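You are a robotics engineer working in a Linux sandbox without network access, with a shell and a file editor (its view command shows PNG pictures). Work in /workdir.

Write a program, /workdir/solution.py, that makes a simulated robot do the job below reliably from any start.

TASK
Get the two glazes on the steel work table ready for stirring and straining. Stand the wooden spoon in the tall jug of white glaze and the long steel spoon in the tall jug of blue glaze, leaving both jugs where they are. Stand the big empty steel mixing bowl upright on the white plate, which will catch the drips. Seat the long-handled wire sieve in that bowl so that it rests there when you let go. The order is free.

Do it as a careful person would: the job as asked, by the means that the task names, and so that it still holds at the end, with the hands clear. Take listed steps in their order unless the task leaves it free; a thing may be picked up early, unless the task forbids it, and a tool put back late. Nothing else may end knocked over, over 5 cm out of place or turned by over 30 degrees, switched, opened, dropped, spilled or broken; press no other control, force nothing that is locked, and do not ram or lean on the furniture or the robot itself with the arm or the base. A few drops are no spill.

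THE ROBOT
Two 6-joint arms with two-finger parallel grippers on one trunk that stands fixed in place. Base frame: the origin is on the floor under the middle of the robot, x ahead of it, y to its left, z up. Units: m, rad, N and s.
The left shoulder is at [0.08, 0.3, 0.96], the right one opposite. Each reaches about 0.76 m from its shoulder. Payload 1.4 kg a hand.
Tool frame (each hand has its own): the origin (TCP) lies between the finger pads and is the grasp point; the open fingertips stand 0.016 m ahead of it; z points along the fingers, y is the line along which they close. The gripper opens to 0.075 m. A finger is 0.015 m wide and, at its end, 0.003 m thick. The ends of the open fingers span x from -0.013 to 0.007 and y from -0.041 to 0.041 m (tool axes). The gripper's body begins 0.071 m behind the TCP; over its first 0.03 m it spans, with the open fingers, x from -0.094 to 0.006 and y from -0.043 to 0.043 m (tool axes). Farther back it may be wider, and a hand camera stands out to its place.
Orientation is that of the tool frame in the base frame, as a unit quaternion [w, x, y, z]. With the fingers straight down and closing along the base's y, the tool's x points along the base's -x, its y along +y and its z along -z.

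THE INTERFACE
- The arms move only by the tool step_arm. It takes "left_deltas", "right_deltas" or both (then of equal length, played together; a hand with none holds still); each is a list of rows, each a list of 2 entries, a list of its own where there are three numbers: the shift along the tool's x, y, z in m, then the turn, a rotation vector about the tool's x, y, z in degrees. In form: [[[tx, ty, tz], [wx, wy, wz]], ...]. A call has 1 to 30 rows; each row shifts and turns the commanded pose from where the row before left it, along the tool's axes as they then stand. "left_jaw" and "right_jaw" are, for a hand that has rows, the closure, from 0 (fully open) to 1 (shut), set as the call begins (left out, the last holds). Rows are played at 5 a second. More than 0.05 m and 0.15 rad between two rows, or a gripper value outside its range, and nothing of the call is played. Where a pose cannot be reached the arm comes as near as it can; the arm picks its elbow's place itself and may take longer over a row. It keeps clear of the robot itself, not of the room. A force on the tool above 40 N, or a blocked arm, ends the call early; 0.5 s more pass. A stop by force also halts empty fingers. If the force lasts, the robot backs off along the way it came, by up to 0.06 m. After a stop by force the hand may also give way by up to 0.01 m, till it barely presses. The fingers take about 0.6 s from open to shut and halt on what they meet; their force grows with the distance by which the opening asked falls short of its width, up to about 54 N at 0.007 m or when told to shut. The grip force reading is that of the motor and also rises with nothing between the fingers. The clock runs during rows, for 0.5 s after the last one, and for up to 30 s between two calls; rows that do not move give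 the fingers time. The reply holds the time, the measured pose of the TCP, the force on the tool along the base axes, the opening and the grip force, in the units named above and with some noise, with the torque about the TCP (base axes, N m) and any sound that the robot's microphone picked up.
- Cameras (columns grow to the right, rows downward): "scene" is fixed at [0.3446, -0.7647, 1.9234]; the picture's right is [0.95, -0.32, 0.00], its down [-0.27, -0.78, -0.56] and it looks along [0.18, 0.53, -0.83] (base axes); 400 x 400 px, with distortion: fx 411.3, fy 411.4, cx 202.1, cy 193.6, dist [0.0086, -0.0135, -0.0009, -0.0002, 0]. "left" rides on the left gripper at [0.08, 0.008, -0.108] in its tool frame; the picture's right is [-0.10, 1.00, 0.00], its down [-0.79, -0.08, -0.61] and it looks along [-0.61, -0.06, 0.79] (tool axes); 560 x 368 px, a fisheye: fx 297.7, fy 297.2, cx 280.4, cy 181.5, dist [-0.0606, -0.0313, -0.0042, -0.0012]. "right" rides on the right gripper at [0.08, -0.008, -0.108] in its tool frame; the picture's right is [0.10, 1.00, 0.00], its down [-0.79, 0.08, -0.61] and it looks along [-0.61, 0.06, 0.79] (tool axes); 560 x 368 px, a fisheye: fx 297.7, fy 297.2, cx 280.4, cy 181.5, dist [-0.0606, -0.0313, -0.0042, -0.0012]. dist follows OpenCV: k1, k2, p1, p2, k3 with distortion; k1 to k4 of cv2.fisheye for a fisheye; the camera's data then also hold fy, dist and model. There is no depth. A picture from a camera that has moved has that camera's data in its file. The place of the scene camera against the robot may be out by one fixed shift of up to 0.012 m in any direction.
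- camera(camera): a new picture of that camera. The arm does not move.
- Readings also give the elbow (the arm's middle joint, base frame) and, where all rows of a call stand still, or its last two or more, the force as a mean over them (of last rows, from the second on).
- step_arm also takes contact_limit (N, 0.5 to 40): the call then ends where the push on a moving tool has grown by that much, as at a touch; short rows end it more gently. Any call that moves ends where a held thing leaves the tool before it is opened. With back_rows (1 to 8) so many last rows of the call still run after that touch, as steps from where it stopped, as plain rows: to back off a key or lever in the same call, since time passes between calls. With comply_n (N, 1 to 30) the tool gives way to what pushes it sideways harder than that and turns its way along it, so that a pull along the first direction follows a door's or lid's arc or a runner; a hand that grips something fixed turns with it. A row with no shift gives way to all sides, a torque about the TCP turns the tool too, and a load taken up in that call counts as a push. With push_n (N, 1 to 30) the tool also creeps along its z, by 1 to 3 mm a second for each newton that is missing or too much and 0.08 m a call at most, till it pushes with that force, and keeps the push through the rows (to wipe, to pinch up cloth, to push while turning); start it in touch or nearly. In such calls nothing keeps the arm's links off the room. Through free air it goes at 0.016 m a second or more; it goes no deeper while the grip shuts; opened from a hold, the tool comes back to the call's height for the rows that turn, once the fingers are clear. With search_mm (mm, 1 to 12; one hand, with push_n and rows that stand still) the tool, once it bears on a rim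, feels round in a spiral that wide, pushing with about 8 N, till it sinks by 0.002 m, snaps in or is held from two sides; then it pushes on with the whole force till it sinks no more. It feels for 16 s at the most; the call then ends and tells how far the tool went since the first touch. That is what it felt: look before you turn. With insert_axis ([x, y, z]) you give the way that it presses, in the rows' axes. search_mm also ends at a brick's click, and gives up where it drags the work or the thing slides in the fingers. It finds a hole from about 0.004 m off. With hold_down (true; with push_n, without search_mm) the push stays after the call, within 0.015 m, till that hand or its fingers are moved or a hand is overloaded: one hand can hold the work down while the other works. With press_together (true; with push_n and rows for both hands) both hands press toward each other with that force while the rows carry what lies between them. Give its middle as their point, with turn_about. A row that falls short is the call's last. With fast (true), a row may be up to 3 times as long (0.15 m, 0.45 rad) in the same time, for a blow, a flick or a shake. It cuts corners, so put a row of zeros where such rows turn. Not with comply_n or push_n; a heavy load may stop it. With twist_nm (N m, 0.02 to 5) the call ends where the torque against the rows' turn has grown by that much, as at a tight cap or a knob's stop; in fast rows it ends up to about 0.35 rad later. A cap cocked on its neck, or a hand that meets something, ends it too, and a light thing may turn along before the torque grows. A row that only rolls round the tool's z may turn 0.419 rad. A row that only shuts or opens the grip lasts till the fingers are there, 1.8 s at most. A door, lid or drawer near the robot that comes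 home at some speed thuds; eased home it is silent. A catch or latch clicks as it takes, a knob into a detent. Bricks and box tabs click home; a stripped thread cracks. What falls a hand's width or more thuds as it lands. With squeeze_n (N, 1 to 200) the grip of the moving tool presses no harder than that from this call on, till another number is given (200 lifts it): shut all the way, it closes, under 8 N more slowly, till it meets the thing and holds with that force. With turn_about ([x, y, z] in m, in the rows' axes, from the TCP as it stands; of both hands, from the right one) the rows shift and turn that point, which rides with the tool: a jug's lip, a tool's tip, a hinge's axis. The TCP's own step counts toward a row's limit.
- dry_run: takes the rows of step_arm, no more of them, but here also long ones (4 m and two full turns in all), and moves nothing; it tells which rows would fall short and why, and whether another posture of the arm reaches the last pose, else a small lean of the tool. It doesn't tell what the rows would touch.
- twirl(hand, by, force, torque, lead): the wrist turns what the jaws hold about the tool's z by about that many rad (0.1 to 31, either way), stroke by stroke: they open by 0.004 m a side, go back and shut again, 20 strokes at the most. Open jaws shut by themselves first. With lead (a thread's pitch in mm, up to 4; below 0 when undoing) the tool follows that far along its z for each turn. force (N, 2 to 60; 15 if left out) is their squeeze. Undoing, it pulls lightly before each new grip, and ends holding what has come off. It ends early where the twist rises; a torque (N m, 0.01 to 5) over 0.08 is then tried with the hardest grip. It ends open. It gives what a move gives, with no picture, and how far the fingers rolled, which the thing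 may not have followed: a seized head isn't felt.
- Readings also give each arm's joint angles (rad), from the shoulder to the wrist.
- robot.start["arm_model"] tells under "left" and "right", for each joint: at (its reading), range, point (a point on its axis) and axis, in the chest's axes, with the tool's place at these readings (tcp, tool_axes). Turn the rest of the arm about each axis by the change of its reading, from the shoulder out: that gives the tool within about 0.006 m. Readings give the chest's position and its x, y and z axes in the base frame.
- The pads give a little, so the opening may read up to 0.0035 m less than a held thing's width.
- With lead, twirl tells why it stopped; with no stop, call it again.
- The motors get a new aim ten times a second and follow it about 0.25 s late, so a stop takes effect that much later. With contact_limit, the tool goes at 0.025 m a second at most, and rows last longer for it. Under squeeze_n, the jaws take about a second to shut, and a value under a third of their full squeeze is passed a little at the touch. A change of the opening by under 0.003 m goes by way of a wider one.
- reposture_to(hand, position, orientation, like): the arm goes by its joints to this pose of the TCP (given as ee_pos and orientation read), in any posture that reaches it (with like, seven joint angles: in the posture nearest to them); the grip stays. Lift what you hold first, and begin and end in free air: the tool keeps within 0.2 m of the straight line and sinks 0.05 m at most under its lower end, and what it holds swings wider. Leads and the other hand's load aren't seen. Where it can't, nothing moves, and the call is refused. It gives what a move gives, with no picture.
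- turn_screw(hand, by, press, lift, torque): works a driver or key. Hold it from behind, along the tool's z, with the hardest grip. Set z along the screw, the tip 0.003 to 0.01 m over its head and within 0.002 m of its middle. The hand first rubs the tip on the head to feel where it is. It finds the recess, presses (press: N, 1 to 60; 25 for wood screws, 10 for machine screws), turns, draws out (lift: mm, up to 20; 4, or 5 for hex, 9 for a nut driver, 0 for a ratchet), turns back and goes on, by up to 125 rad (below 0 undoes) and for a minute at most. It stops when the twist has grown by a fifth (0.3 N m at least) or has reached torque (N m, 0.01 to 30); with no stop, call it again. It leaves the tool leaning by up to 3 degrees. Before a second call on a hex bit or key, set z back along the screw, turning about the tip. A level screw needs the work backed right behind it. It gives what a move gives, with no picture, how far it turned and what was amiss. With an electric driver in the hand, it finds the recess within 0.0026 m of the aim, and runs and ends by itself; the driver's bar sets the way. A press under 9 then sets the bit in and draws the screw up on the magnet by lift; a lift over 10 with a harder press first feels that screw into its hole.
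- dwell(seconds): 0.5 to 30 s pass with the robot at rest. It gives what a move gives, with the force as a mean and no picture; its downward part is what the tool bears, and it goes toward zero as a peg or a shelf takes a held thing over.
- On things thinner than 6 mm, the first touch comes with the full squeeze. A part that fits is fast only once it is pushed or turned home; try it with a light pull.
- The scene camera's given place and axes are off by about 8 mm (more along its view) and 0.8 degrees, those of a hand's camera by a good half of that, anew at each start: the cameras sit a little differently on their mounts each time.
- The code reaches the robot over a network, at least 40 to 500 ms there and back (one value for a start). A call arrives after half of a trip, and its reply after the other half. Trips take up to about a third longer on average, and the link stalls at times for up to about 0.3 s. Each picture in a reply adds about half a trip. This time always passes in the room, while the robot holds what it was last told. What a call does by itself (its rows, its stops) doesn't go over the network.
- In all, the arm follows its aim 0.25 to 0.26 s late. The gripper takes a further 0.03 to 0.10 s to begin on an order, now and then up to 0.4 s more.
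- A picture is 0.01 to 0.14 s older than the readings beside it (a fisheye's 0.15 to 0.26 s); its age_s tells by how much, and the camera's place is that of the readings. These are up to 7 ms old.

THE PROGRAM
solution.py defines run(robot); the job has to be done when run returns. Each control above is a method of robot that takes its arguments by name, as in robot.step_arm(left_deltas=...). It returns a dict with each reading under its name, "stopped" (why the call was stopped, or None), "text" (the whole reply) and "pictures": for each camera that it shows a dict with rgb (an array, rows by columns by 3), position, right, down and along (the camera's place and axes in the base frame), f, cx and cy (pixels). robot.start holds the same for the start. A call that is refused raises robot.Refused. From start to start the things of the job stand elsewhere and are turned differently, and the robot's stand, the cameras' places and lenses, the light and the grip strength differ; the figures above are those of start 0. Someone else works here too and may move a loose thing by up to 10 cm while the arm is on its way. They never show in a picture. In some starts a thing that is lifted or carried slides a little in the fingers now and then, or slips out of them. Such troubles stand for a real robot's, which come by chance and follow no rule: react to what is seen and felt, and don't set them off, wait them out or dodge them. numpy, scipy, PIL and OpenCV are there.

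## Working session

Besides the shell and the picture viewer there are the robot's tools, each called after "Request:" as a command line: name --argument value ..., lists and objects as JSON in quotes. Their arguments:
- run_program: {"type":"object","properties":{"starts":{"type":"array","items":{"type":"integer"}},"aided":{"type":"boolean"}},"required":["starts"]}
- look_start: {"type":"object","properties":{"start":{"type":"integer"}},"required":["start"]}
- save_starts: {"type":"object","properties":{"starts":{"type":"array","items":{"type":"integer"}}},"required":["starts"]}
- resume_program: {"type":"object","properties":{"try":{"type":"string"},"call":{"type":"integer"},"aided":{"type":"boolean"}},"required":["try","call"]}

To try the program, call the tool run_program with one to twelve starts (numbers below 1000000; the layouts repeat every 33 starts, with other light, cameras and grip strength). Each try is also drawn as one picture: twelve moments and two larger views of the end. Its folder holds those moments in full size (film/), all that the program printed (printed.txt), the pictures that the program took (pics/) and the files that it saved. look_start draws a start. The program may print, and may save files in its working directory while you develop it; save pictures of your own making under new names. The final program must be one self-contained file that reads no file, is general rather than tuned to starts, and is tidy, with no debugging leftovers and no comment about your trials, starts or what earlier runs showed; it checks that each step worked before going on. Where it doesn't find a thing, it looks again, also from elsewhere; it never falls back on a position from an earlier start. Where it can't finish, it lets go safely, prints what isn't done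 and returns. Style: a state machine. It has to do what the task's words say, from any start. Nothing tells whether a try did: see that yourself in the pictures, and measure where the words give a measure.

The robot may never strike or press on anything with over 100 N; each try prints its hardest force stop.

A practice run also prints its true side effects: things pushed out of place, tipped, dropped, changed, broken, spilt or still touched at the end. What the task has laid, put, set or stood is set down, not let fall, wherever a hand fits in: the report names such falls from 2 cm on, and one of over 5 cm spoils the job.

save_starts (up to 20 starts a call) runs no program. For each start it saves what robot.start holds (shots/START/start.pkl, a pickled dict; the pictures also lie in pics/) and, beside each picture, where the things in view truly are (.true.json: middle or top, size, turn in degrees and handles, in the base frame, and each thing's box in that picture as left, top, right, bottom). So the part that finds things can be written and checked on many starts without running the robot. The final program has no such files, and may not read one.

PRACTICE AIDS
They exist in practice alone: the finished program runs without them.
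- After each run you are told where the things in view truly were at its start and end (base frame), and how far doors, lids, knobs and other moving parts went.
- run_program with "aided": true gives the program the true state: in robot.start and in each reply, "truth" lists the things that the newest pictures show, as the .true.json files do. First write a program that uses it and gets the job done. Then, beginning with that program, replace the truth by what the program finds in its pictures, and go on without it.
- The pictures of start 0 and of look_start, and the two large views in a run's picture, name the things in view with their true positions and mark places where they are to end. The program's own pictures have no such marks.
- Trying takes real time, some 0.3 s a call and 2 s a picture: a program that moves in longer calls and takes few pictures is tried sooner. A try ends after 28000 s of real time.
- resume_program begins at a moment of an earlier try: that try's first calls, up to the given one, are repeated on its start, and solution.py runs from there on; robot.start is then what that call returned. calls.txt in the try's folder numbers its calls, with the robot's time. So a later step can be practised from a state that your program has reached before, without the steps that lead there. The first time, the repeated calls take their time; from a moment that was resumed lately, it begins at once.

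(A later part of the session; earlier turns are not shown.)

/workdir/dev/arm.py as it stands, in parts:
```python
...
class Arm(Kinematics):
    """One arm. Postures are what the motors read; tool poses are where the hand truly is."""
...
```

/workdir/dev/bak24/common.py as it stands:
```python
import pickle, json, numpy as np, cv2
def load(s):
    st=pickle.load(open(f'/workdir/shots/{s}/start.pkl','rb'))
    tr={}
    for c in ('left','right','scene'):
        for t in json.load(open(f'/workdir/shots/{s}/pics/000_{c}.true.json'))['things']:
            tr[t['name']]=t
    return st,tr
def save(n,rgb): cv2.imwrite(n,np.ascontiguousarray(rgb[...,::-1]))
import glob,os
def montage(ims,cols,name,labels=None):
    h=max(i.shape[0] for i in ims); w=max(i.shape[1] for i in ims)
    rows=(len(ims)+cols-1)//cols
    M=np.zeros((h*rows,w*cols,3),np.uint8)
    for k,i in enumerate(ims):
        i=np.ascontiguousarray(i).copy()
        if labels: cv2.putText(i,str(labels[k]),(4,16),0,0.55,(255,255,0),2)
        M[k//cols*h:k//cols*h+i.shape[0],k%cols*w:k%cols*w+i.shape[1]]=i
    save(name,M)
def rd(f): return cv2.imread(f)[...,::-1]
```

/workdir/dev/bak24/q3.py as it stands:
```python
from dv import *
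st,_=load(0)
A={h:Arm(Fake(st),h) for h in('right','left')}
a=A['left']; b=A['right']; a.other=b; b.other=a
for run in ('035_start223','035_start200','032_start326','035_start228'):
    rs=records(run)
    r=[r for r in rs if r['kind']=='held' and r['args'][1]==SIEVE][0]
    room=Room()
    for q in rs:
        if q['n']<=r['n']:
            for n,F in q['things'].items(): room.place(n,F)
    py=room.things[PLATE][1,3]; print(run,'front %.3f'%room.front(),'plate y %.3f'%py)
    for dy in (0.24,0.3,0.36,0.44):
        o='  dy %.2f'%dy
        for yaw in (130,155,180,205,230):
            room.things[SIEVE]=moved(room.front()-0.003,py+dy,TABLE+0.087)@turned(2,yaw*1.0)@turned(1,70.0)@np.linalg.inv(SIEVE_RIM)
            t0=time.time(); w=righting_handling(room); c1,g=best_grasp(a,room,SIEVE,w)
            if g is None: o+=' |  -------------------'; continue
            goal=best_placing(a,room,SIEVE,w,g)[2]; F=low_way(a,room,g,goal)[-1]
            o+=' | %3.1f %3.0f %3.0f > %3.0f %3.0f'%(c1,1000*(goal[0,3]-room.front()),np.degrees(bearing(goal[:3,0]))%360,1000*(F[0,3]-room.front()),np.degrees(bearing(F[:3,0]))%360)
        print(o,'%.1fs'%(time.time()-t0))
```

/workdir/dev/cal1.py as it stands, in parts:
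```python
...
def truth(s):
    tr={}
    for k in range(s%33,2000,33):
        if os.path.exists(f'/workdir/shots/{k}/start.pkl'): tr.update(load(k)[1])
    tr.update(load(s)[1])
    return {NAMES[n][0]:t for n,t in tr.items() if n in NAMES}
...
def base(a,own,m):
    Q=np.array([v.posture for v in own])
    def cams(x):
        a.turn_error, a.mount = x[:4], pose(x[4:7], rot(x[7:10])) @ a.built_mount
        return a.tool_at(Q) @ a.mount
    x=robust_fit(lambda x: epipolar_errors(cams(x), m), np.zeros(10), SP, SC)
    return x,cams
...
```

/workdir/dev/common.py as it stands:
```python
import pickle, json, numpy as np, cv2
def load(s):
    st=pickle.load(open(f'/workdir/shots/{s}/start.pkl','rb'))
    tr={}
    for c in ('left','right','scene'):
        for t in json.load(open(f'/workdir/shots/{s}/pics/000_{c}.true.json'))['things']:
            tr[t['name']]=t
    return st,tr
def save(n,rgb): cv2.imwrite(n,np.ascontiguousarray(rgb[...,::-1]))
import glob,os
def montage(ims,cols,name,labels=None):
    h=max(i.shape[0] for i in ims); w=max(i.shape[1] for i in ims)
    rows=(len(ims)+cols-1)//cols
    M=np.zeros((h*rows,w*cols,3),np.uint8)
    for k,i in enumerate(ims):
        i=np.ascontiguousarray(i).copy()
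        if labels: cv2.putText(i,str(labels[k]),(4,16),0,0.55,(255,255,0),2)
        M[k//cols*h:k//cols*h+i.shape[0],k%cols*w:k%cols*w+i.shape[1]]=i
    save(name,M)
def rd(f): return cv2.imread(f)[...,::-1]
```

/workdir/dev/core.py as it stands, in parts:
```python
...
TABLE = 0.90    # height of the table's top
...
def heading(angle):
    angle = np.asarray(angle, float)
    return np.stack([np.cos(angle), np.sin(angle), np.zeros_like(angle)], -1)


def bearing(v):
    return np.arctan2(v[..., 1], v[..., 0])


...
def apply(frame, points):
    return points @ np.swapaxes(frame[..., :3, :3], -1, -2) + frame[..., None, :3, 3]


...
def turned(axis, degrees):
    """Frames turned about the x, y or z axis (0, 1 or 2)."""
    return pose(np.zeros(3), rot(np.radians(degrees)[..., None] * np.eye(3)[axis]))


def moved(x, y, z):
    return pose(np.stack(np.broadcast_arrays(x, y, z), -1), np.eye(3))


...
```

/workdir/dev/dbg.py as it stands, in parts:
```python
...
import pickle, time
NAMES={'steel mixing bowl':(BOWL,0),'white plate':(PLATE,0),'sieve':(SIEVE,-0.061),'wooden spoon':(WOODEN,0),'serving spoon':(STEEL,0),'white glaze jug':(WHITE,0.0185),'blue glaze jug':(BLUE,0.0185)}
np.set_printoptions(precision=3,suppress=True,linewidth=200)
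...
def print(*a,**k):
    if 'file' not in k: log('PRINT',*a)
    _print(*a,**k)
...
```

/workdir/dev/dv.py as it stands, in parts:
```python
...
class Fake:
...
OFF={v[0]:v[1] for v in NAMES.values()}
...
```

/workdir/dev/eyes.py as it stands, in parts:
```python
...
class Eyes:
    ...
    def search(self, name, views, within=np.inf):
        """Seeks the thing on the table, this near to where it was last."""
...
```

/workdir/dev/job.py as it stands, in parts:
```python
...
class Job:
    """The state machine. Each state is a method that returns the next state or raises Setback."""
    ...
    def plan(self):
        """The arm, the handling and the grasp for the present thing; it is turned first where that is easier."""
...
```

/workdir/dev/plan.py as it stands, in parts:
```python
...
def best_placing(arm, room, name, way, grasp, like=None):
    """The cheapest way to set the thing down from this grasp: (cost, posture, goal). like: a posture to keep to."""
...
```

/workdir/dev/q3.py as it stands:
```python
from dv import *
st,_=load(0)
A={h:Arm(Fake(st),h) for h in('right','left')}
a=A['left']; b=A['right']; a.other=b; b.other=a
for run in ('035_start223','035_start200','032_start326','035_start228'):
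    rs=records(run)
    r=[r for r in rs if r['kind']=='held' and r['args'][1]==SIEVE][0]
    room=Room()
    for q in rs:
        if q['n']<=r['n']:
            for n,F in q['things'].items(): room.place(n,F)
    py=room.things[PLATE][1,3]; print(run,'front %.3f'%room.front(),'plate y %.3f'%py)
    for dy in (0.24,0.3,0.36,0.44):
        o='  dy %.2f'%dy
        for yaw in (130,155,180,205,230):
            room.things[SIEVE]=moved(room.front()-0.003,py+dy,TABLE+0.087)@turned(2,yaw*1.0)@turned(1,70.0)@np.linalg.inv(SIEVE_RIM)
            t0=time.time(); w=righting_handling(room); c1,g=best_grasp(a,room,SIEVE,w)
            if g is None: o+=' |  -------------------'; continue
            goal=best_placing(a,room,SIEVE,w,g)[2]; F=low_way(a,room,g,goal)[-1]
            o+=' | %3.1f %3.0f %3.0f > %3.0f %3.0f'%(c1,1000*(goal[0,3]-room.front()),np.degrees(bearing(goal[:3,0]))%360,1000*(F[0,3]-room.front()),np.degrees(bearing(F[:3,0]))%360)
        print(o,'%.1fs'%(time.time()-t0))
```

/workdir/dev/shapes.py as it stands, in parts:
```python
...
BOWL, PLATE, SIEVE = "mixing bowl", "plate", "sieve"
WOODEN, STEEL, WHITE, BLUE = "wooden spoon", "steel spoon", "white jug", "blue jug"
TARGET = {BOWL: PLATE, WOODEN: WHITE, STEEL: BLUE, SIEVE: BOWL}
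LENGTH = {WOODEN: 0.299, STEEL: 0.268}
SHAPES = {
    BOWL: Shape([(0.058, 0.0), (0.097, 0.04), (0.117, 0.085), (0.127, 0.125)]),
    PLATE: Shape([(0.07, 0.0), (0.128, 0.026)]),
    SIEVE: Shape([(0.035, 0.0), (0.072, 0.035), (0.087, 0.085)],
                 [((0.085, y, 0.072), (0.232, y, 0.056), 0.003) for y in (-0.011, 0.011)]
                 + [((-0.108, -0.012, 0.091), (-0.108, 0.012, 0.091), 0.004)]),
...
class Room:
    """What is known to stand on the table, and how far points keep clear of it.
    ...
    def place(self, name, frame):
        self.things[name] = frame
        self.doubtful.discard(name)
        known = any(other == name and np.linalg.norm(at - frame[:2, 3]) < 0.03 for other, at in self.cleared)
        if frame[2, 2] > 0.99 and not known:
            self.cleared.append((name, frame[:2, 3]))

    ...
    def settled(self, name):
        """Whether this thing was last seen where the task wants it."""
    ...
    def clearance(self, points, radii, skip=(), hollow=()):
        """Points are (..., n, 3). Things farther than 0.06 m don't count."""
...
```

View /workdir/runs/044_start1017/film.png

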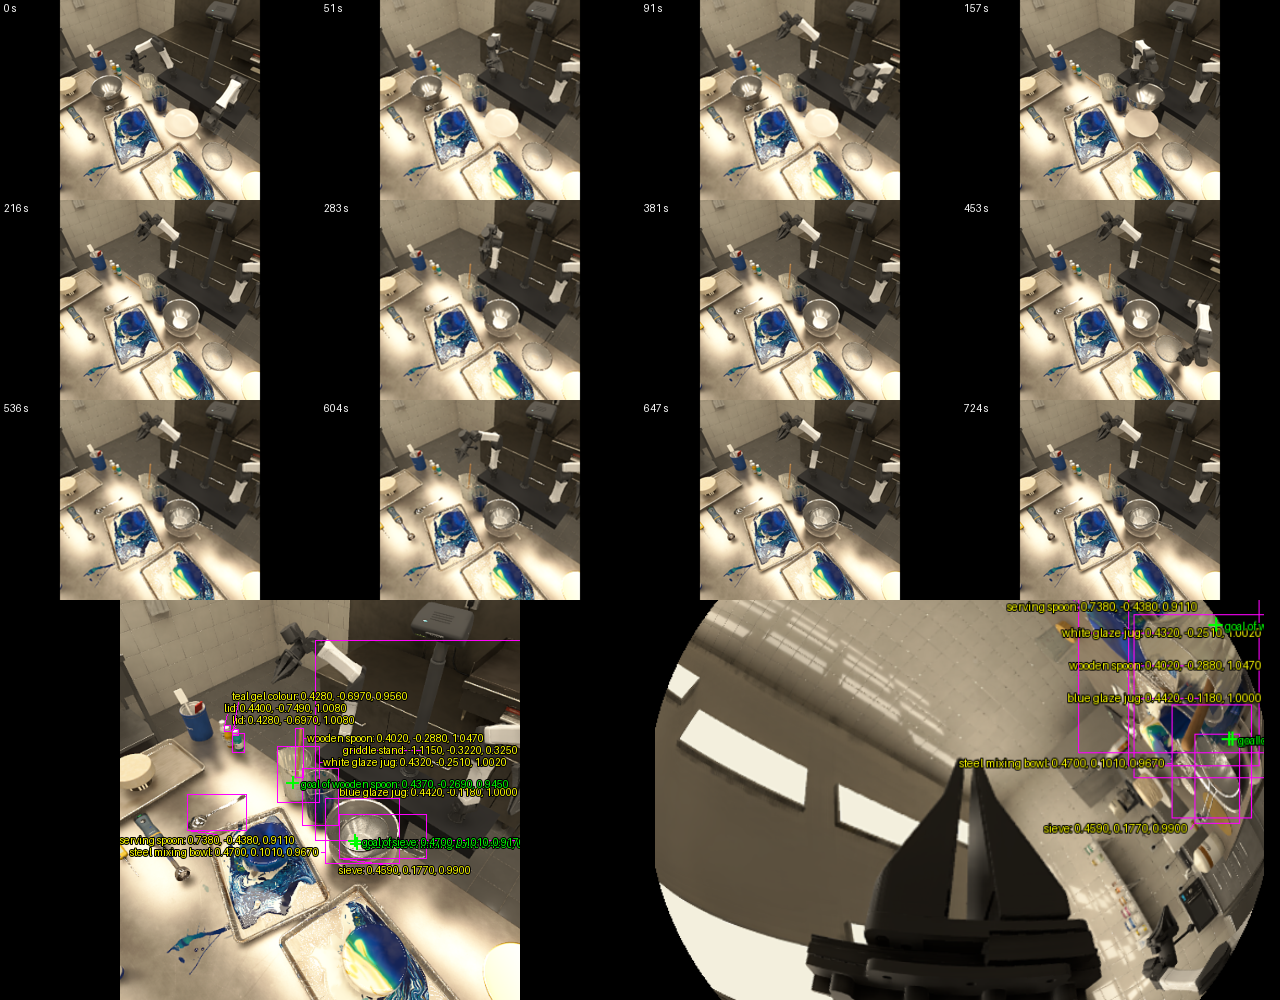

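```bash
cd /workdir/dev; sed -n 111,150p shapes.py; ls *.py | tr '\n' ' '; ls ../shots | awk '$1%33==27'; python3 - <<'E'
from dv import *
for s in range(33):
    st,tr=load(s); a=Arm(Fake(st),'right'); b=Arm(Fake(st),'left')
    g=lambda n:(np.array(tr[n]['centre'][:2]),round(tr[n]['yaw'])) if n in tr else None
    print(s,a.base,b.base[1],'steel',g('serving spoon'),'wood',g('wooden spoon'),'bowl',g('steel mixing bowl'),'sieve',g('sieve'))
E
```

```text
    def front(self):
        """How near to the robot the table surely reaches."""
        return min((self.things[jug][0, 3] for jug in (WHITE, BLUE) if jug in self.things), default=0.0) - 0.04

    def clearance(self, points, radii, skip=(), hollow=()):
        """Points are (..., n, 3). Things farther than 0.06 m don't count."""
        flat, radii = points.reshape(-1, 3), np.broadcast_to(radii, points.shape[:-1]).ravel()
        out = np.full(len(flat), 0.06)
        solids = [(SHAPES[n], frame, n in hollow) for n, frame in self.things.items() if n not in skip]
        for shape, frame, empty in solids + [(BOTTLE, frame, False) for frame in self.bottles]:
            balls, near = apply(frame, shape.balls[:, :3]), np.arange(len(flat))
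            for axis in (2, 1, 0):
                low, high = balls[:, axis].min(), balls[:, axis].max()
                near = near[abs(flat[near, axis] - (low + high) / 2) < (high - low) / 2 + 0.07 + radii[near]]
            local = (flat[near] - frame[:3, 3]) @ frame[:3, :3]
            out[near] = np.minimum(out[near], shape.distance(local, empty) - radii[near])
        low = flat[:, 2] - radii - TABLE
        near = np.flatnonzero(low < self.CLUTTER + 0.06)
        back = max([self.things[jug][0, 3] + 0.12 for jug in (WHITE, BLUE) if jug in self.things], default=0.0)
        spots = [SHAPES[name].radius + 0.025 - np.linalg.norm(flat[near, :2] - at, axis=1) for name, at in self.cleared]
        free = np.max([back - flat[near, 0], *spots], axis=0)
        out[near] = np.minimum(out[near], signed_corner(free - radii[near] + 0.02, low[near] - self.CLUTTER))
        return out.reshape(points.shape[:-1])
a.py a1.py a2.py aid.py arm.py arm0.py b.py b_re.py b_seat.py b_stand.py b_tg.py ba.py ba2.py c.py cal1.py cal2.py cam.py common.py core.py d.py dbg.py drop.py dv.py e.py e1.py e2.py e3.py e4.py e5.py ed.py edge.py eyes.py f.py f2.py g.py g2.py g3.py g4.py h.py h1.py h2.py h3.py h4.py h5.py h6.py i.py j.py job.py k.py kin.py l.py lib.py lib0.py lint.py mm.py mont.py only_sieve.py outl.py p1.py p10.py p11.py p12.py p13.py p2.py p3.py p4.py p5.py p6.py p7.py p8.py p9.py plan.py probe98.py probe_dry.py pv.py q1.py q2.py q3.py q4.py q5.py q6.py q7.py q8.py r1.py r2.py resurvey.py s1.py same.py shapes.py t.py t1.py t10.py t1011.py t11.py t12.py t13.py t2.py t3.py t3b.py t4.py t5.py t6.py t7.py t8.py t9.py tidy.py v1.py v2.py v3.py v4.py v5.py v6.py v7.py v8.py vis.py vis0.py w1.py w10.py w2.py w3.py w4.py w5.py w6.py w7.py w8.py w9.py 225
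27
324
0 [ 0.06 -0.3   0.96] 0.2999 steel (array([ 0.52, -0.45]), 90) wood (array([ 0.46, -0.43]), 90) bowl (array([ 0.65, -0.45]), 90) sieve (array([0.48, 0.48]), 95)
1 [ 0.06 -0.3   0.96] 0.3 steel (array([ 0.57, -0.4 ]), 90) wood (array([ 0.51, -0.38]), 90) bowl (array([ 0.7, -0.4]), 90) sieve (array([0.48, 0.55]), 147)
2 [ 0.06 -0.3   0.96] 0.3 steel (array([ 0.52, -0.4 ]), 90) wood (array([ 0.46, -0.38]), 90) bowl (array([ 0.65, -0.4 ]), 90) sieve (array([0.42, 0.56]), -172)
3 [ 0.06 -0.3   0.96] 0.3001 steel (array([ 0.52, -0.45]), 90) wood (array([ 0.46, -0.43]), 90) bowl (array([ 0.65, -0.45]), 90) sieve (array([0.42, 0.49]), 160)
4 [ 0.06 -0.3   0.96] 0.2998 steel (array([ 0.52, -0.45]), 90) wood (array([ 0.46, -0.43]), 90) bowl (array([ 0.65, -0.45]), 90) sieve (array([0.51, 0.49]), 85)
5 [ 0.06 -0.3   0.96] 0.3001 steel (array([ 0.57, -0.45]), 90) wood (array([ 0.51, -0.43]), 90) bowl (array([ 0.7 , -0.45]), 90) sieve (array([0.57, 0.51]), 178)
6 [ 0.06 -0.3   0.96] 0.3001 steel (array([ 0.52, -0.45]), 90) wood (array([ 0.46, -0.43]), 90) bowl (array([ 0.65, -0.45]), 90) sieve (array([0.53, 0.46]), 178)
7 [ 0.06 -0.3   0.96] 0.3001 steel (array([ 0.52, -0.45]), 90) wood (array([ 0.46, -0.43]), 90) bowl (array([ 0.65, -0.45]), 90) sieve (array([0.41, 0.51]), 175)
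8 [ 0.06 -0.3   0.96] 0.2999 steel (array([ 0.52, -0.45]), 90) wood (array([ 0.46, -0.43]), 90) bowl (array([ 0.65, -0.45]), 90) sieve (array([0.52, 0.48]), 89)
9 [ 0.06 -0.3   0.96] 0.3 steel (array([ 0.52, -0.45]), 90) wood (array([ 0.46, -0.43]), 90) bowl (array([ 0.65, -0.45]), 90) sieve (array([0.42, 0.47]), -167)
10 [ 0.06 -0.3   0.96] 0.2999 steel (array([ 0.52, -0.45]), 90) wood (array([ 0.46, -0.43]), 90) bowl (array([ 0.65, -0.45]), 90) sieve (array([0.52, 0.41]), -177)
11 [ 0.06 -0.3   0.96] 0.3 steel (array([ 0.52, -0.45]), 90) wood (array([ 0.46, -0.43]), 90) bowl (array([ 0.65, -0.45]), 90) sieve (array([0.52, 0.49]), -93)
12 [ 0.06 -0.3   0.96] 0.2999 steel (array([ 0.52, -0.45]), 90) wood (array([ 0.46, -0.43]), 90) bowl (array([ 0.65, -0.45]), 90) sieve (array([0.42, 0.48]), -177)
13 [ 0.06 -0.3   0.96] 0.3 steel (array([ 0.52, -0.4 ]), 90) wood (array([ 0.46, -0.38]), 90) bowl (array([ 0.65, -0.4 ]), 90) sieve (array([0.48, 0.53]), -91)
14 [ 0.06 -0.3   0.96] 0.3 steel (array([ 0.57, -0.4 ]), 90) wood (array([ 0.51, -0.38]), 90) bowl (array([ 0.7, -0.4]), 90) sieve (array([0.58, 0.47]), -176)
15 [ 0.06 -0.3   0.96] 0.3001 steel (array([ 0.52, -0.45]), 90) wood (array([ 0.46, -0.43]), 90) bowl (array([ 0.65, -0.45]), 90) sieve (array([0.52, 0.5 ]), -178)
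16 [ 0.06 -0.3   0.96] 0.3 steel (array([ 0.52, -0.45]), 90) wood (array([ 0.46, -0.43]), 90) bowl (array([ 0.65, -0.45]), 90) sieve (array([0.52, 0.5 ]), -91)
17 [ 0.06 -0.3   0.96] 0.2999 steel (array([ 0.52, -0.45]), 90) wood (array([ 0.46, -0.43]), 90) bowl (array([ 0.65, -0.45]), 90) sieve (array([0.43, 0.47]), -170)
18 [ 0.06 -0.3   0.96] 0.3001 steel (array([ 0.52, -0.45]), 90) wood (array([ 0.46, -0.43]), 90) bowl (array([ 0.65, -0.45]), 90) sieve (array([0.43, 0.5 ]), 168)
19 [ 0.06 -0.3   0.96] 0.2999 steel (array([ 0.52, -0.45]), 90) wood (array([ 0.46, -0.43]), 90) bowl (array([ 0.65, -0.45]), 90) sieve (array([0.47, 0.48]), -93)
20 [ 0.06 -0.3   0.96] 0.2999 steel (array([ 0.52, -0.45]), 90) wood (array([ 0.46, -0.43]), 90) bowl (array([ 0.65, -0.45]), 90) sieve (array([0.43, 0.48]), -160)
21 [ 0.06 -0.3   0.96] 0.3 steel (array([ 0.52, -0.45]), 90) wood (array([ 0.46, -0.43]), 90) bowl (array([ 0.65, -0.45]), 90) sieve (array([0.54, 0.48]), -89)
22 [ 0.06 -0.3   0.96] 0.2999 steel (array([ 0.52, -0.4 ]), 90) wood (array([ 0.46, -0.38]), 90) bowl (array([ 0.65, -0.4 ]), 90) sieve (array([0.48, 0.52]), 86)
23 [ 0.06 -0.3   0.96] 0.2999 steel (array([ 0.52, -0.45]), 90) wood (array([ 0.46, -0.43]), 90) bowl (array([ 0.65, -0.45]), 90) sieve (array([0.53, 0.49]), 89)
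24 [ 0.06 -0.3   0.96] 0.3001 steel (array([ 0.57, -0.4 ]), 90) wood (array([ 0.51, -0.38]), 90) bowl (array([ 0.7, -0.4]), 90) sieve (array([0.58, 0.47]), 179)
25 [ 0.06 -0.3   0.96] 0.3 steel (array([ 0.52, -0.4 ]), 90) wood (array([ 0.46, -0.38]), 90) bowl (array([ 0.65, -0.4 ]), 90) sieve (array([0.53, 0.54]), 176)
26 [ 0.06 -0.3   0.96] 0.3 steel (array([ 0.52, -0.45]), 90) wood (array([ 0.46, -0.43]), 90) bowl (array([ 0.65, -0.45]), 90) sieve (array([0.49, 0.48]), 95)
27 [ 0.06 -0.3   0.96] 0.2999 steel (array([ 0.67, -0.4 ]), -3) wood (array([ 0.41, -0.48]), 90) bowl (array([ 0.66, -0.53]), -3) sieve (array([0.48, 0.44]), -180)
28 [ 0.06 -0.3   0.96] 0.3 steel (array([ 0.52, -0.45]), 90) wood (array([ 0.46, -0.43]), 90) bowl (array([ 0.65, -0.45]), 90) sieve (array([0.42, 0.47]), -168)
29 [ 0.06 -0.3   0.96] 0.3 steel (array([ 0.47, -0.5 ]), 90) wood (array([ 0.41, -0.48]), 90) bowl (array([ 0.6, -0.5]), 90) sieve (array([0.46, 0.43]), 90)
30 [ 0.06 -0.3   0.96] 0.3001 steel (array([ 0.52, -0.45]), 90) wood (array([ 0.46, -0.43]), 90) bowl (array([ 0.65, -0.45]), 90) sieve (array([0.41, 0.5 ]), -155)
31 [ 0.06 -0.3   0.96] 0.2999 steel (array([ 0.52, -0.45]), 90) wood (array([ 0.46, -0.43]), 90) bowl (array([ 0.65, -0.45]), 90) sieve (array([0.48, 0.49]), 94)
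32 [ 0.06 -0.3   0.96] 0.3001 steel (array([ 0.65, -0.2 ]), 2) wood (array([ 0.41, -0.28]), 90) bowl (array([ 0.65, -0.33]), 2) sieve (array([0.48, 0.64]), -180)
```

```bash
cd /workdir/dev; export OMP_NUM_THREADS=1; python3 - <<'E'
import glob,re,numpy as np,collections
for f in sorted(glob.glob('/workdir/runs/*/log.txt')):
    st=''
    for l in open(f):
        if l[0].isupper() and not l.startswith('PRINT'): st=l.split(' call')[0]
        m=re.search(r'MOVED (.*?) (\[.*?\]) (\S+) (\S+) -> (\[.*?\]) (\S+) (\S+)',l)
        if m and st.split()[0] in('AIM','APPROACH','GRASP'):
            d=np.subtract(eval(m[5]),eval(m[2]))
            if np.linalg.norm(d)>0.03: print(f.split('/')[3],st,m[2],m[3],(d*1000).round(),round(np.linalg.norm(d)*1000),round((float(m[6])-float(m[3])+180)%360-180))
E
python3 - <<'E'
from dv import *
T={}
for s in range(0,40):
    for n,t in load(s)[1].items():
        ref=load(s)[1].get('white glaze jug')
        if ref: T.setdefault(n,[]).append((np.subtract(t['centre'],ref['centre'])+[0.482,-0.201,1.002],t['size'],t['yaw']))
for n,v in T.items(): print(n,len(v),np.median([x[0] for x in v],0),v[0][1],v[0][2])
E
```

```text
014_start37 APPROACH wooden spoon [0.46, -0.43, 0.908] 90.0 [-15. -27.   0.] 31 0
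014_start65 GRASP steel spoon [0.591, -0.306, 0.911] 52.0 [ 20. -27.   0.] 34 -10
016_start95 AIM mixing bowl [0.6, -0.5, 0.962] 90.0 [  4. -60.   0.] 60 0
017_start126 GRASP steel spoon [0.667, -0.401, 0.911] -3.0 [-63.  11.   0.] 64 0
017_start66 AIM wooden spoon [0.46, -0.43, 0.908] 90.0 [ -4. -30.   0.] 30 0
017_start88 GRASP wooden spoon [0.462, -0.384, 0.908] 90.0 [-16. -26.   0.] 31 0
017_start89 AIM mixing bowl [0.65, -0.45, 0.962] 90.0 [ 98. -16.   0.] 99 0
018_start126 GRASP wooden spoon [0.41, -0.48, 0.908] 90.0 [ 50. -22.   0.] 55 -10
018_start137 GRASP wooden spoon [0.51, -0.43, 0.908] 90.0 [-14. -34.   0.] 37 0
018_start66 GRASP sieve [0.455, 0.467, 0.946] 155.0 [-57.  11. -37.] 69 -83
018_start66 GRASP sieve [0.398, 0.478, 0.909] 72.0 [-115.   37. -857.] 865 -22
026_start211 GRASP sieve [0.465, 0.531, 0.946] -125.0 [-37. -19. -28.] 50 14
029_start228 GRASP sieve [0.421, 0.491, 0.916] -132.0 [-129.   30. -887.] 897 122
030_start301 AIM mixing bowl [0.65, -0.45, 0.962] 90.0 [-36. -51.   0.] 62 0
030_start304 GRASP steel spoon [0.521, -0.412, 0.911] 58.0 [ 19. -71.   0.] 73 -8
030_start308 AIM wooden spoon [0.46, -0.43, 0.908] 90.0 [-13. -39.   0.] 41 0
032_start313 AIM steel spoon [0.52, -0.45, 0.911] 90.0 [ 11. -72.   0.] 73 0
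032_start319 AIM steel spoon [0.517, -0.366, 0.911] 60.0 [ -5. -53.   0.] 53 -1
032_start324 AIM steel spoon [0.545, -0.434, 0.911] 41.0 [-25. -41.   0.] 48 0
032_start326 AIM mixing bowl [0.6, -0.5, 0.962] 90.0 [54. 27.  0.] 60 0Traceback (most recent call last):
  File "<stdin>", line 6, in <module>
KeyError: 'centre'
```

```bash
cd /workdir/dev; export OMP_NUM_THREADS=1; python3 - <<'E'
from dv import *
T={}
for s in os.listdir('/workdir/shots'):
    s=int(s); L=[]
    for c in ('left','right','scene'): L+=json.load(open(f'/workdir/shots/{s}/pics/000_{c}.true.json'))['things']
    ref=[t for t in L if t['name']=='white glaze jug']
    for t in L:
        if ref and 'centre' in t: T.setdefault(t['name'],[]).append((np.subtract(t['centre'],ref[0]['centre'])+[0.482,-0.201,1.002],t['size'],t['yaw']))
np.set_printoptions(precision=3)
for n,v in T.items(): print(n,len(v),np.median([x[0] for x in v],0),v[0][1],v[0][2])
E
sed -n 1,60p q8.py
```

```text
wooden spoon 249 [ 0.46  -0.43   0.908] [0.299, 0.048, 0.016] 90.0
white glaze jug 249 [ 0.482 -0.201  1.002] [0.172, 0.135, 0.203] -75.0
griddle stand 84 [-1.065 -0.272  0.325] [1.956, 0.77, 0.65] 90.0
serving spoon 249 [ 0.52  -0.45   0.911] [0.268, 0.057, 0.021] 90.0
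blue glaze jug 249 [ 0.492 -0.068  1.   ] [0.164, 0.127, 0.2] 16.0
steel mixing bowl 249 [ 0.65  -0.45   0.962] [0.26, 0.256, 0.125] 90.0
sieve 249 [0.511 0.484 0.946] [0.347, 0.17, 0.093] 160.0
white plate 246 [0.515 0.16  0.913] [0.256, 0.256, 0.026] 90.0
teal gel colour 249 [ 0.478 -0.647  0.956] [0.042, 0.042, 0.113] 85.0
large sponge crumb 183 [0.492 0.012 0.904] [0.011, 0.01, 0.007] 110.0
lid 672 [ 0.478 -0.699  1.008] [0.028, 0.028, 0.016] 85.0
egg yellow gel colour 249 [ 0.49  -0.699  0.956] [0.042, 0.042, 0.113] 100.0
white gel colour 249 [ 0.478 -0.751  0.956] [0.042, 0.042, 0.113] 115.0
red rubber spatula 81 [ 0.534 -0.867  1.02 ] [0.012, 0.044, 0.254] 101.0
utensil crock 33 [ 0.54 -0.89  0.98] [0.125, 0.122, 0.16] 90.0
gold cake board 6 [0.565 0.79  0.901] [0.23, 0.23, 0.003] 90.0
exec(open('q3.py').read().split("for run in")[0])
src=open('bak21/plan.py').read(); exec(src[src.index('def turning_handling'):src.index('def righting_handling')].replace('def turning_handling','def old_turning'))
rs=records('032_start326'); room=Room()
for q in [q for q in rs if q['n']<262]:
    for n,F in q['things'].items(): room.place(n,F)
w=handling(room,STEEL)
for f in (old_turning,turning_handling):
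    t0=time.time(); tw=f(b,room,STEEL,w); c,g=best_grasp(b,room,STEEL,tw); print(c,g[:3,3],best_placing(b,room,STEEL,tw,g)[2][:3].ravel(),time.time()-t0)
room.things[STEEL]=room.things[BLUE].copy(); tw=turning_handling(b,room,STEEL,w); print(len(tw.goals),best_grasp(b,room,STEEL,tw))
tw.goals=tw.goals[:0]; tw.goal_costs=tw.goal_costs[:0]; print(best_grasp(b,room,STEEL,tw))
room.things[STEEL]=moved(0.9,-0.5,TABLE); tw=turning_handling(b,room,STEEL,w); print(len(tw.goals),best_grasp(b,room,STEEL,tw))
```

```bash
cd /workdir/dev; export OMP_NUM_THREADS=1; cat > cover.py <<'E'
from dv import *
import sys,copy
def true_frame(n,t): return moved(t['centre'][0],t['centre'][1],TABLE)@turned(2,t['yaw'])@moved(OFF[n],0,0)
def setup(s):
    st,tr=load(s); j=Job.__new__(Job); j.arms=[Arm(Fake(st),h) for h in ('right','left')]; j.arms[0].other,j.arms[1].other=j.arms[::-1]
    j.room=Room(); j.tries=collections.Counter()
    w=np.array(tr['white glaze jug']['centre'])
    tr.setdefault('white plate',dict(centre=w+[0.033,0.361,0],yaw=90))
    for k,(n,_) in NAMES.items(): j.room.place(n,true_frame(n,tr[k]))
    j.room.bottles=[moved(*tr[k]['centre'][:2],TABLE) for k in tr if 'gel' in k]
    return j
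def step(j,n):
    """one plan; returns kind"""
    j.name=n; j.tries[n]+=1
    try: arm,way,g=j.plan()
    except Setback: return None
    c,q,goal=best_placing(arm,j.room,n,way,g)
    j.last=(arm,way,g,q)
    j.room.place(n,goal); return ('D' if way.target else 'T')+arm.hand[0]
def do(j,n):
    o=''
    for _ in range(5):
        k=step(j,n)
        if k is None: return o+'FAIL'
        o+=k
        if j.room.settled(n): return o
    return o+'LOOP'
def clone(j):
    k=copy.copy(j); k.room=copy.deepcopy(j.room); k.tries=collections.Counter(j.tries); return k
def valid(j,n,F):
    b=SHAPES[n].balls; P=apply(F,b[:,:3]); r=copy.copy(j.room); r.CLUTTER=-1
    edge=j.room.things[WHITE][0,3]-0.486+0.41
    return r.clearance(P,b[:,3],skip=(n,)).min()>0.003 and F[0,3]>edge+(0.02 if n in LENGTH else 0.06)
def displaced(j,n,dists=(0.06,0.1)):
    for d in dists:
        for a in range(0,360,45):
            F=moved(*(d*heading(np.radians(a))))@j.room.things[n]
            if valid(j,n,F): yield d,a,F
def test(j,n,tag):
    out=[]
    for d,a,F in displaced(j,n):
        k=clone(j); k.room.place(n,F); k.tries[n]+=1; out.append('%d@%d:%s'%(d*100,a,do(k,n)))
    print(tag,n,' '.join(out),flush=True)
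if __name__=='__main__':
  names={'b':BOWL,'w':WOODEN,'s':STEEL,'v':SIEVE}; which=[names[c] for c in sys.argv[1]]
  for s in map(int,sys.argv[2:]):
    j=setup(s)
    for n in TARGET:
        if n in which: test(j,n,s)
        k=step(j,n)
        if k and k[0]=='T':
            if n in which: test(j,n,'%d turned to %s %.0f'%(s,j.room.things[n][:2,3],np.degrees(bearing(j.room.things[n][:3,0]))))
            do(j,n)
        if n==which[-1]: break
E
(timeout 570 python3 cover.py bws 27 0 1 2 > /tmp/c0.txt 2>&1 &); timeout 570 python3 cover.py bws 32 5 29 > /tmp/c1.txt 2>&1; sleep 30; cat /tmp/c0.txt /tmp/c1.txt
```

```text
27 mixing bowl 6@0:Dr 6@45:Dr 6@90:Dr 6@135:Dr 6@180:Dr 6@225:Dr 6@270:Dr 6@315:Dr 10@0:Dr 10@135:Dr 10@180:Dr 10@225:Dr 10@270:Dr 10@315:Dr
27 wooden spoon 6@0:Dr 6@315:Dr 10@315:Dr
27 steel spoon 6@0:FAIL 6@45:FAIL 6@90:FAIL 6@135:TrDr 6@180:TrDr 6@225:TrDr 6@270:TrDr 6@315:FAIL 10@0:FAIL 10@45:FAIL 10@90:FAIL 10@180:TrDr 10@225:TrDr 10@270:TrDr 10@315:FAIL
27 turned to [ 0.55 -0.44] 42 steel spoon 6@0:Dr 6@45:Dr 6@90:Dr 6@135:Dr 6@180:Dr 6@225:Dr 6@270:Dr 6@315:Dr 10@0:TrDr 10@45:Dr 10@90:Dr 10@135:Dr 10@180:Dr 10@225:Dr 10@270:TrDr 10@315:TrDr
0 mixing bowl 6@0:Dr 6@45:Dr 6@90:Dr 6@135:Dr 6@180:Dr 6@225:Dr 6@270:Dr 6@315:Dr 10@0:Dr 10@45:Dr 10@90:Dr 10@225:Dr 10@270:Dr 10@315:Dr
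0 wooden spoon 
0 steel spoon 6@0:TrDr 6@45:TrDr 6@180:Dr 6@270:TrDr 6@315:TrDr 10@0:TrDr 10@45:TrDr 10@270:TrDr 10@315:TrDr
0 turned to [ 0.52 -0.41] 60 steel spoon 6@0:Dr 6@45:Dr 6@90:Dr 6@180:Dr 6@225:Dr 6@270:TrDr 6@315:TrDr 10@0:TrDr 10@45:Dr 10@225:Dr 10@270:TrDr 10@315:TrDr
1 mixing bowl 6@0:Dr 6@45:Dr 6@90:Dr 6@135:Dr 6@180:Dr 6@225:Dr 6@270:Dr 6@315:Dr 10@0:FAIL 10@45:Dr 10@90:Dr 10@225:Dr 10@270:Dr 10@315:Dr
1 wooden spoon 
1 steel spoon 6@0:TrDr 6@45:TrDr 6@180:Dr 6@270:TrDr 6@315:TrDr 10@0:FAIL 10@45:TrDr 10@270:FAIL 10@315:FAIL
1 turned to [ 0.57 -0.36] 60 steel spoon 6@0:TrDr 6@45:Dr 6@90:Dr 6@180:Dr 6@225:Dr 6@270:TrDr 6@315:TrDr 10@0:TrDr 10@45:TrDr 10@225:Dr 10@270:TrDr 10@315:TrDr
2 mixing bowl 6@0:Dr 6@45:Dr 6@90:Dr 6@135:Dr 6@180:Dr 6@225:Dr 6@270:Dr 6@315:Dr 10@0:Dr 10@45:Dr 10@90:Dr 10@225:Dr 10@270:Dr 10@315:Dr
2 wooden spoon 
2 steel spoon 6@0:TrDr 6@45:TrDr 6@180:Dr 6@270:TrDr 6@315:TrDr 10@0:TrDr 10@45:TrDr 10@270:TrDr 10@315:TrDr
2 turned to [ 0.52 -0.36] 60 steel spoon 6@0:Dr 6@45:Dr 6@90:Dr 6@180:Dr 6@225:Dr 6@270:TrDr 6@315:Dr 10@0:TrDr 10@45:Dr 10@225:Dr 10@270:TrDr 10@315:TrDr
32 mixing bowl 6@0:Dr 6@45:Dr 6@90:Dr 6@135:Dr 6@180:Dr 6@225:Dr 6@270:Dr 6@315:Dr 10@0:Dr 10@45:Dr 10@180:Dr 10@225:Dr 10@270:Dr 10@315:Dr
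32 wooden spoon 6@0:Dr 6@315:Dr 10@315:TrDr
32 steel spoon 6@0:FAIL 6@45:TrDr 6@90:FAIL 6@135:TrDr 6@180:TrDr 6@225:TrDr 6@270:TrDr 6@315:TrDr 10@0:FAIL 10@45:FAIL 10@90:FAIL 10@135:TrDr 10@180:TrDr 10@225:TrDr 10@270:TrDr 10@315:FAIL
32 turned to [ 0.57 -0.28] 62 steel spoon 6@0:Dr 6@45:Dr 6@90:Dr 6@135:Dr 6@180:Dr 6@225:Dr 6@270:Dr 6@315:Dr 10@0:TrDr 10@45:Dr 10@90:Dr 10@135:Dr 10@180:Dr 10@225:TrDr 10@270:TrDr 10@315:TrDr
5 mixing bowl 6@0:Dr 6@45:Dr 6@90:Dr 6@135:Dr 6@180:Dr 6@225:Dr 6@270:Dr 6@315:Dr 10@0:FAIL 10@45:Dr 10@90:Dr 10@225:Dr 10@270:Dr 10@315:FAIL
5 wooden spoon 
5 steel spoon 6@0:TrDr 6@45:TrDr 6@180:Dr 6@270:TrDr 6@315:TrDr 10@0:FAIL 10@45:TrDr 10@270:FAIL 10@315:FAIL
5 turned to [ 0.61 -0.41] 45 steel spoon 6@0:TrDr 6@45:Dr 6@90:Dr 6@135:Dr 6@180:Dr 6@225:Dr 6@270:TrDr 6@315:TrDr 10@0:FAIL 10@45:FAIL 10@90:TrDr 10@180:Dr 10@225:Dr 10@270:TrDr 10@315:TrDr
29 mixing bowl 6@0:Dr 6@45:Dr 6@90:Dr 6@135:Dr 6@180:Dr 6@225:Dr 6@270:Dr 6@315:Dr 10@0:Dr 10@45:Dr 10@90:Dr 10@225:Dr 10@270:Dr 10@315:Dr
29 wooden spoon 
29 steel spoon 6@0:TrDr 6@45:TrDr 6@180:Dr 6@270:TrDr 6@315:TrDr 10@0:TrDr 10@45:TrDr 10@270:TrDr 10@315:TrDr
29 turned to [ 0.47 -0.46] 60 steel spoon 6@0:Dr 6@45:Dr 6@90:Dr 6@180:Dr 6@225:Dr 6@270:TrDr 6@315:Dr 10@0:TrDr 10@45:Dr 10@225:Dr 10@270:TrDr 10@315:TrDr
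```

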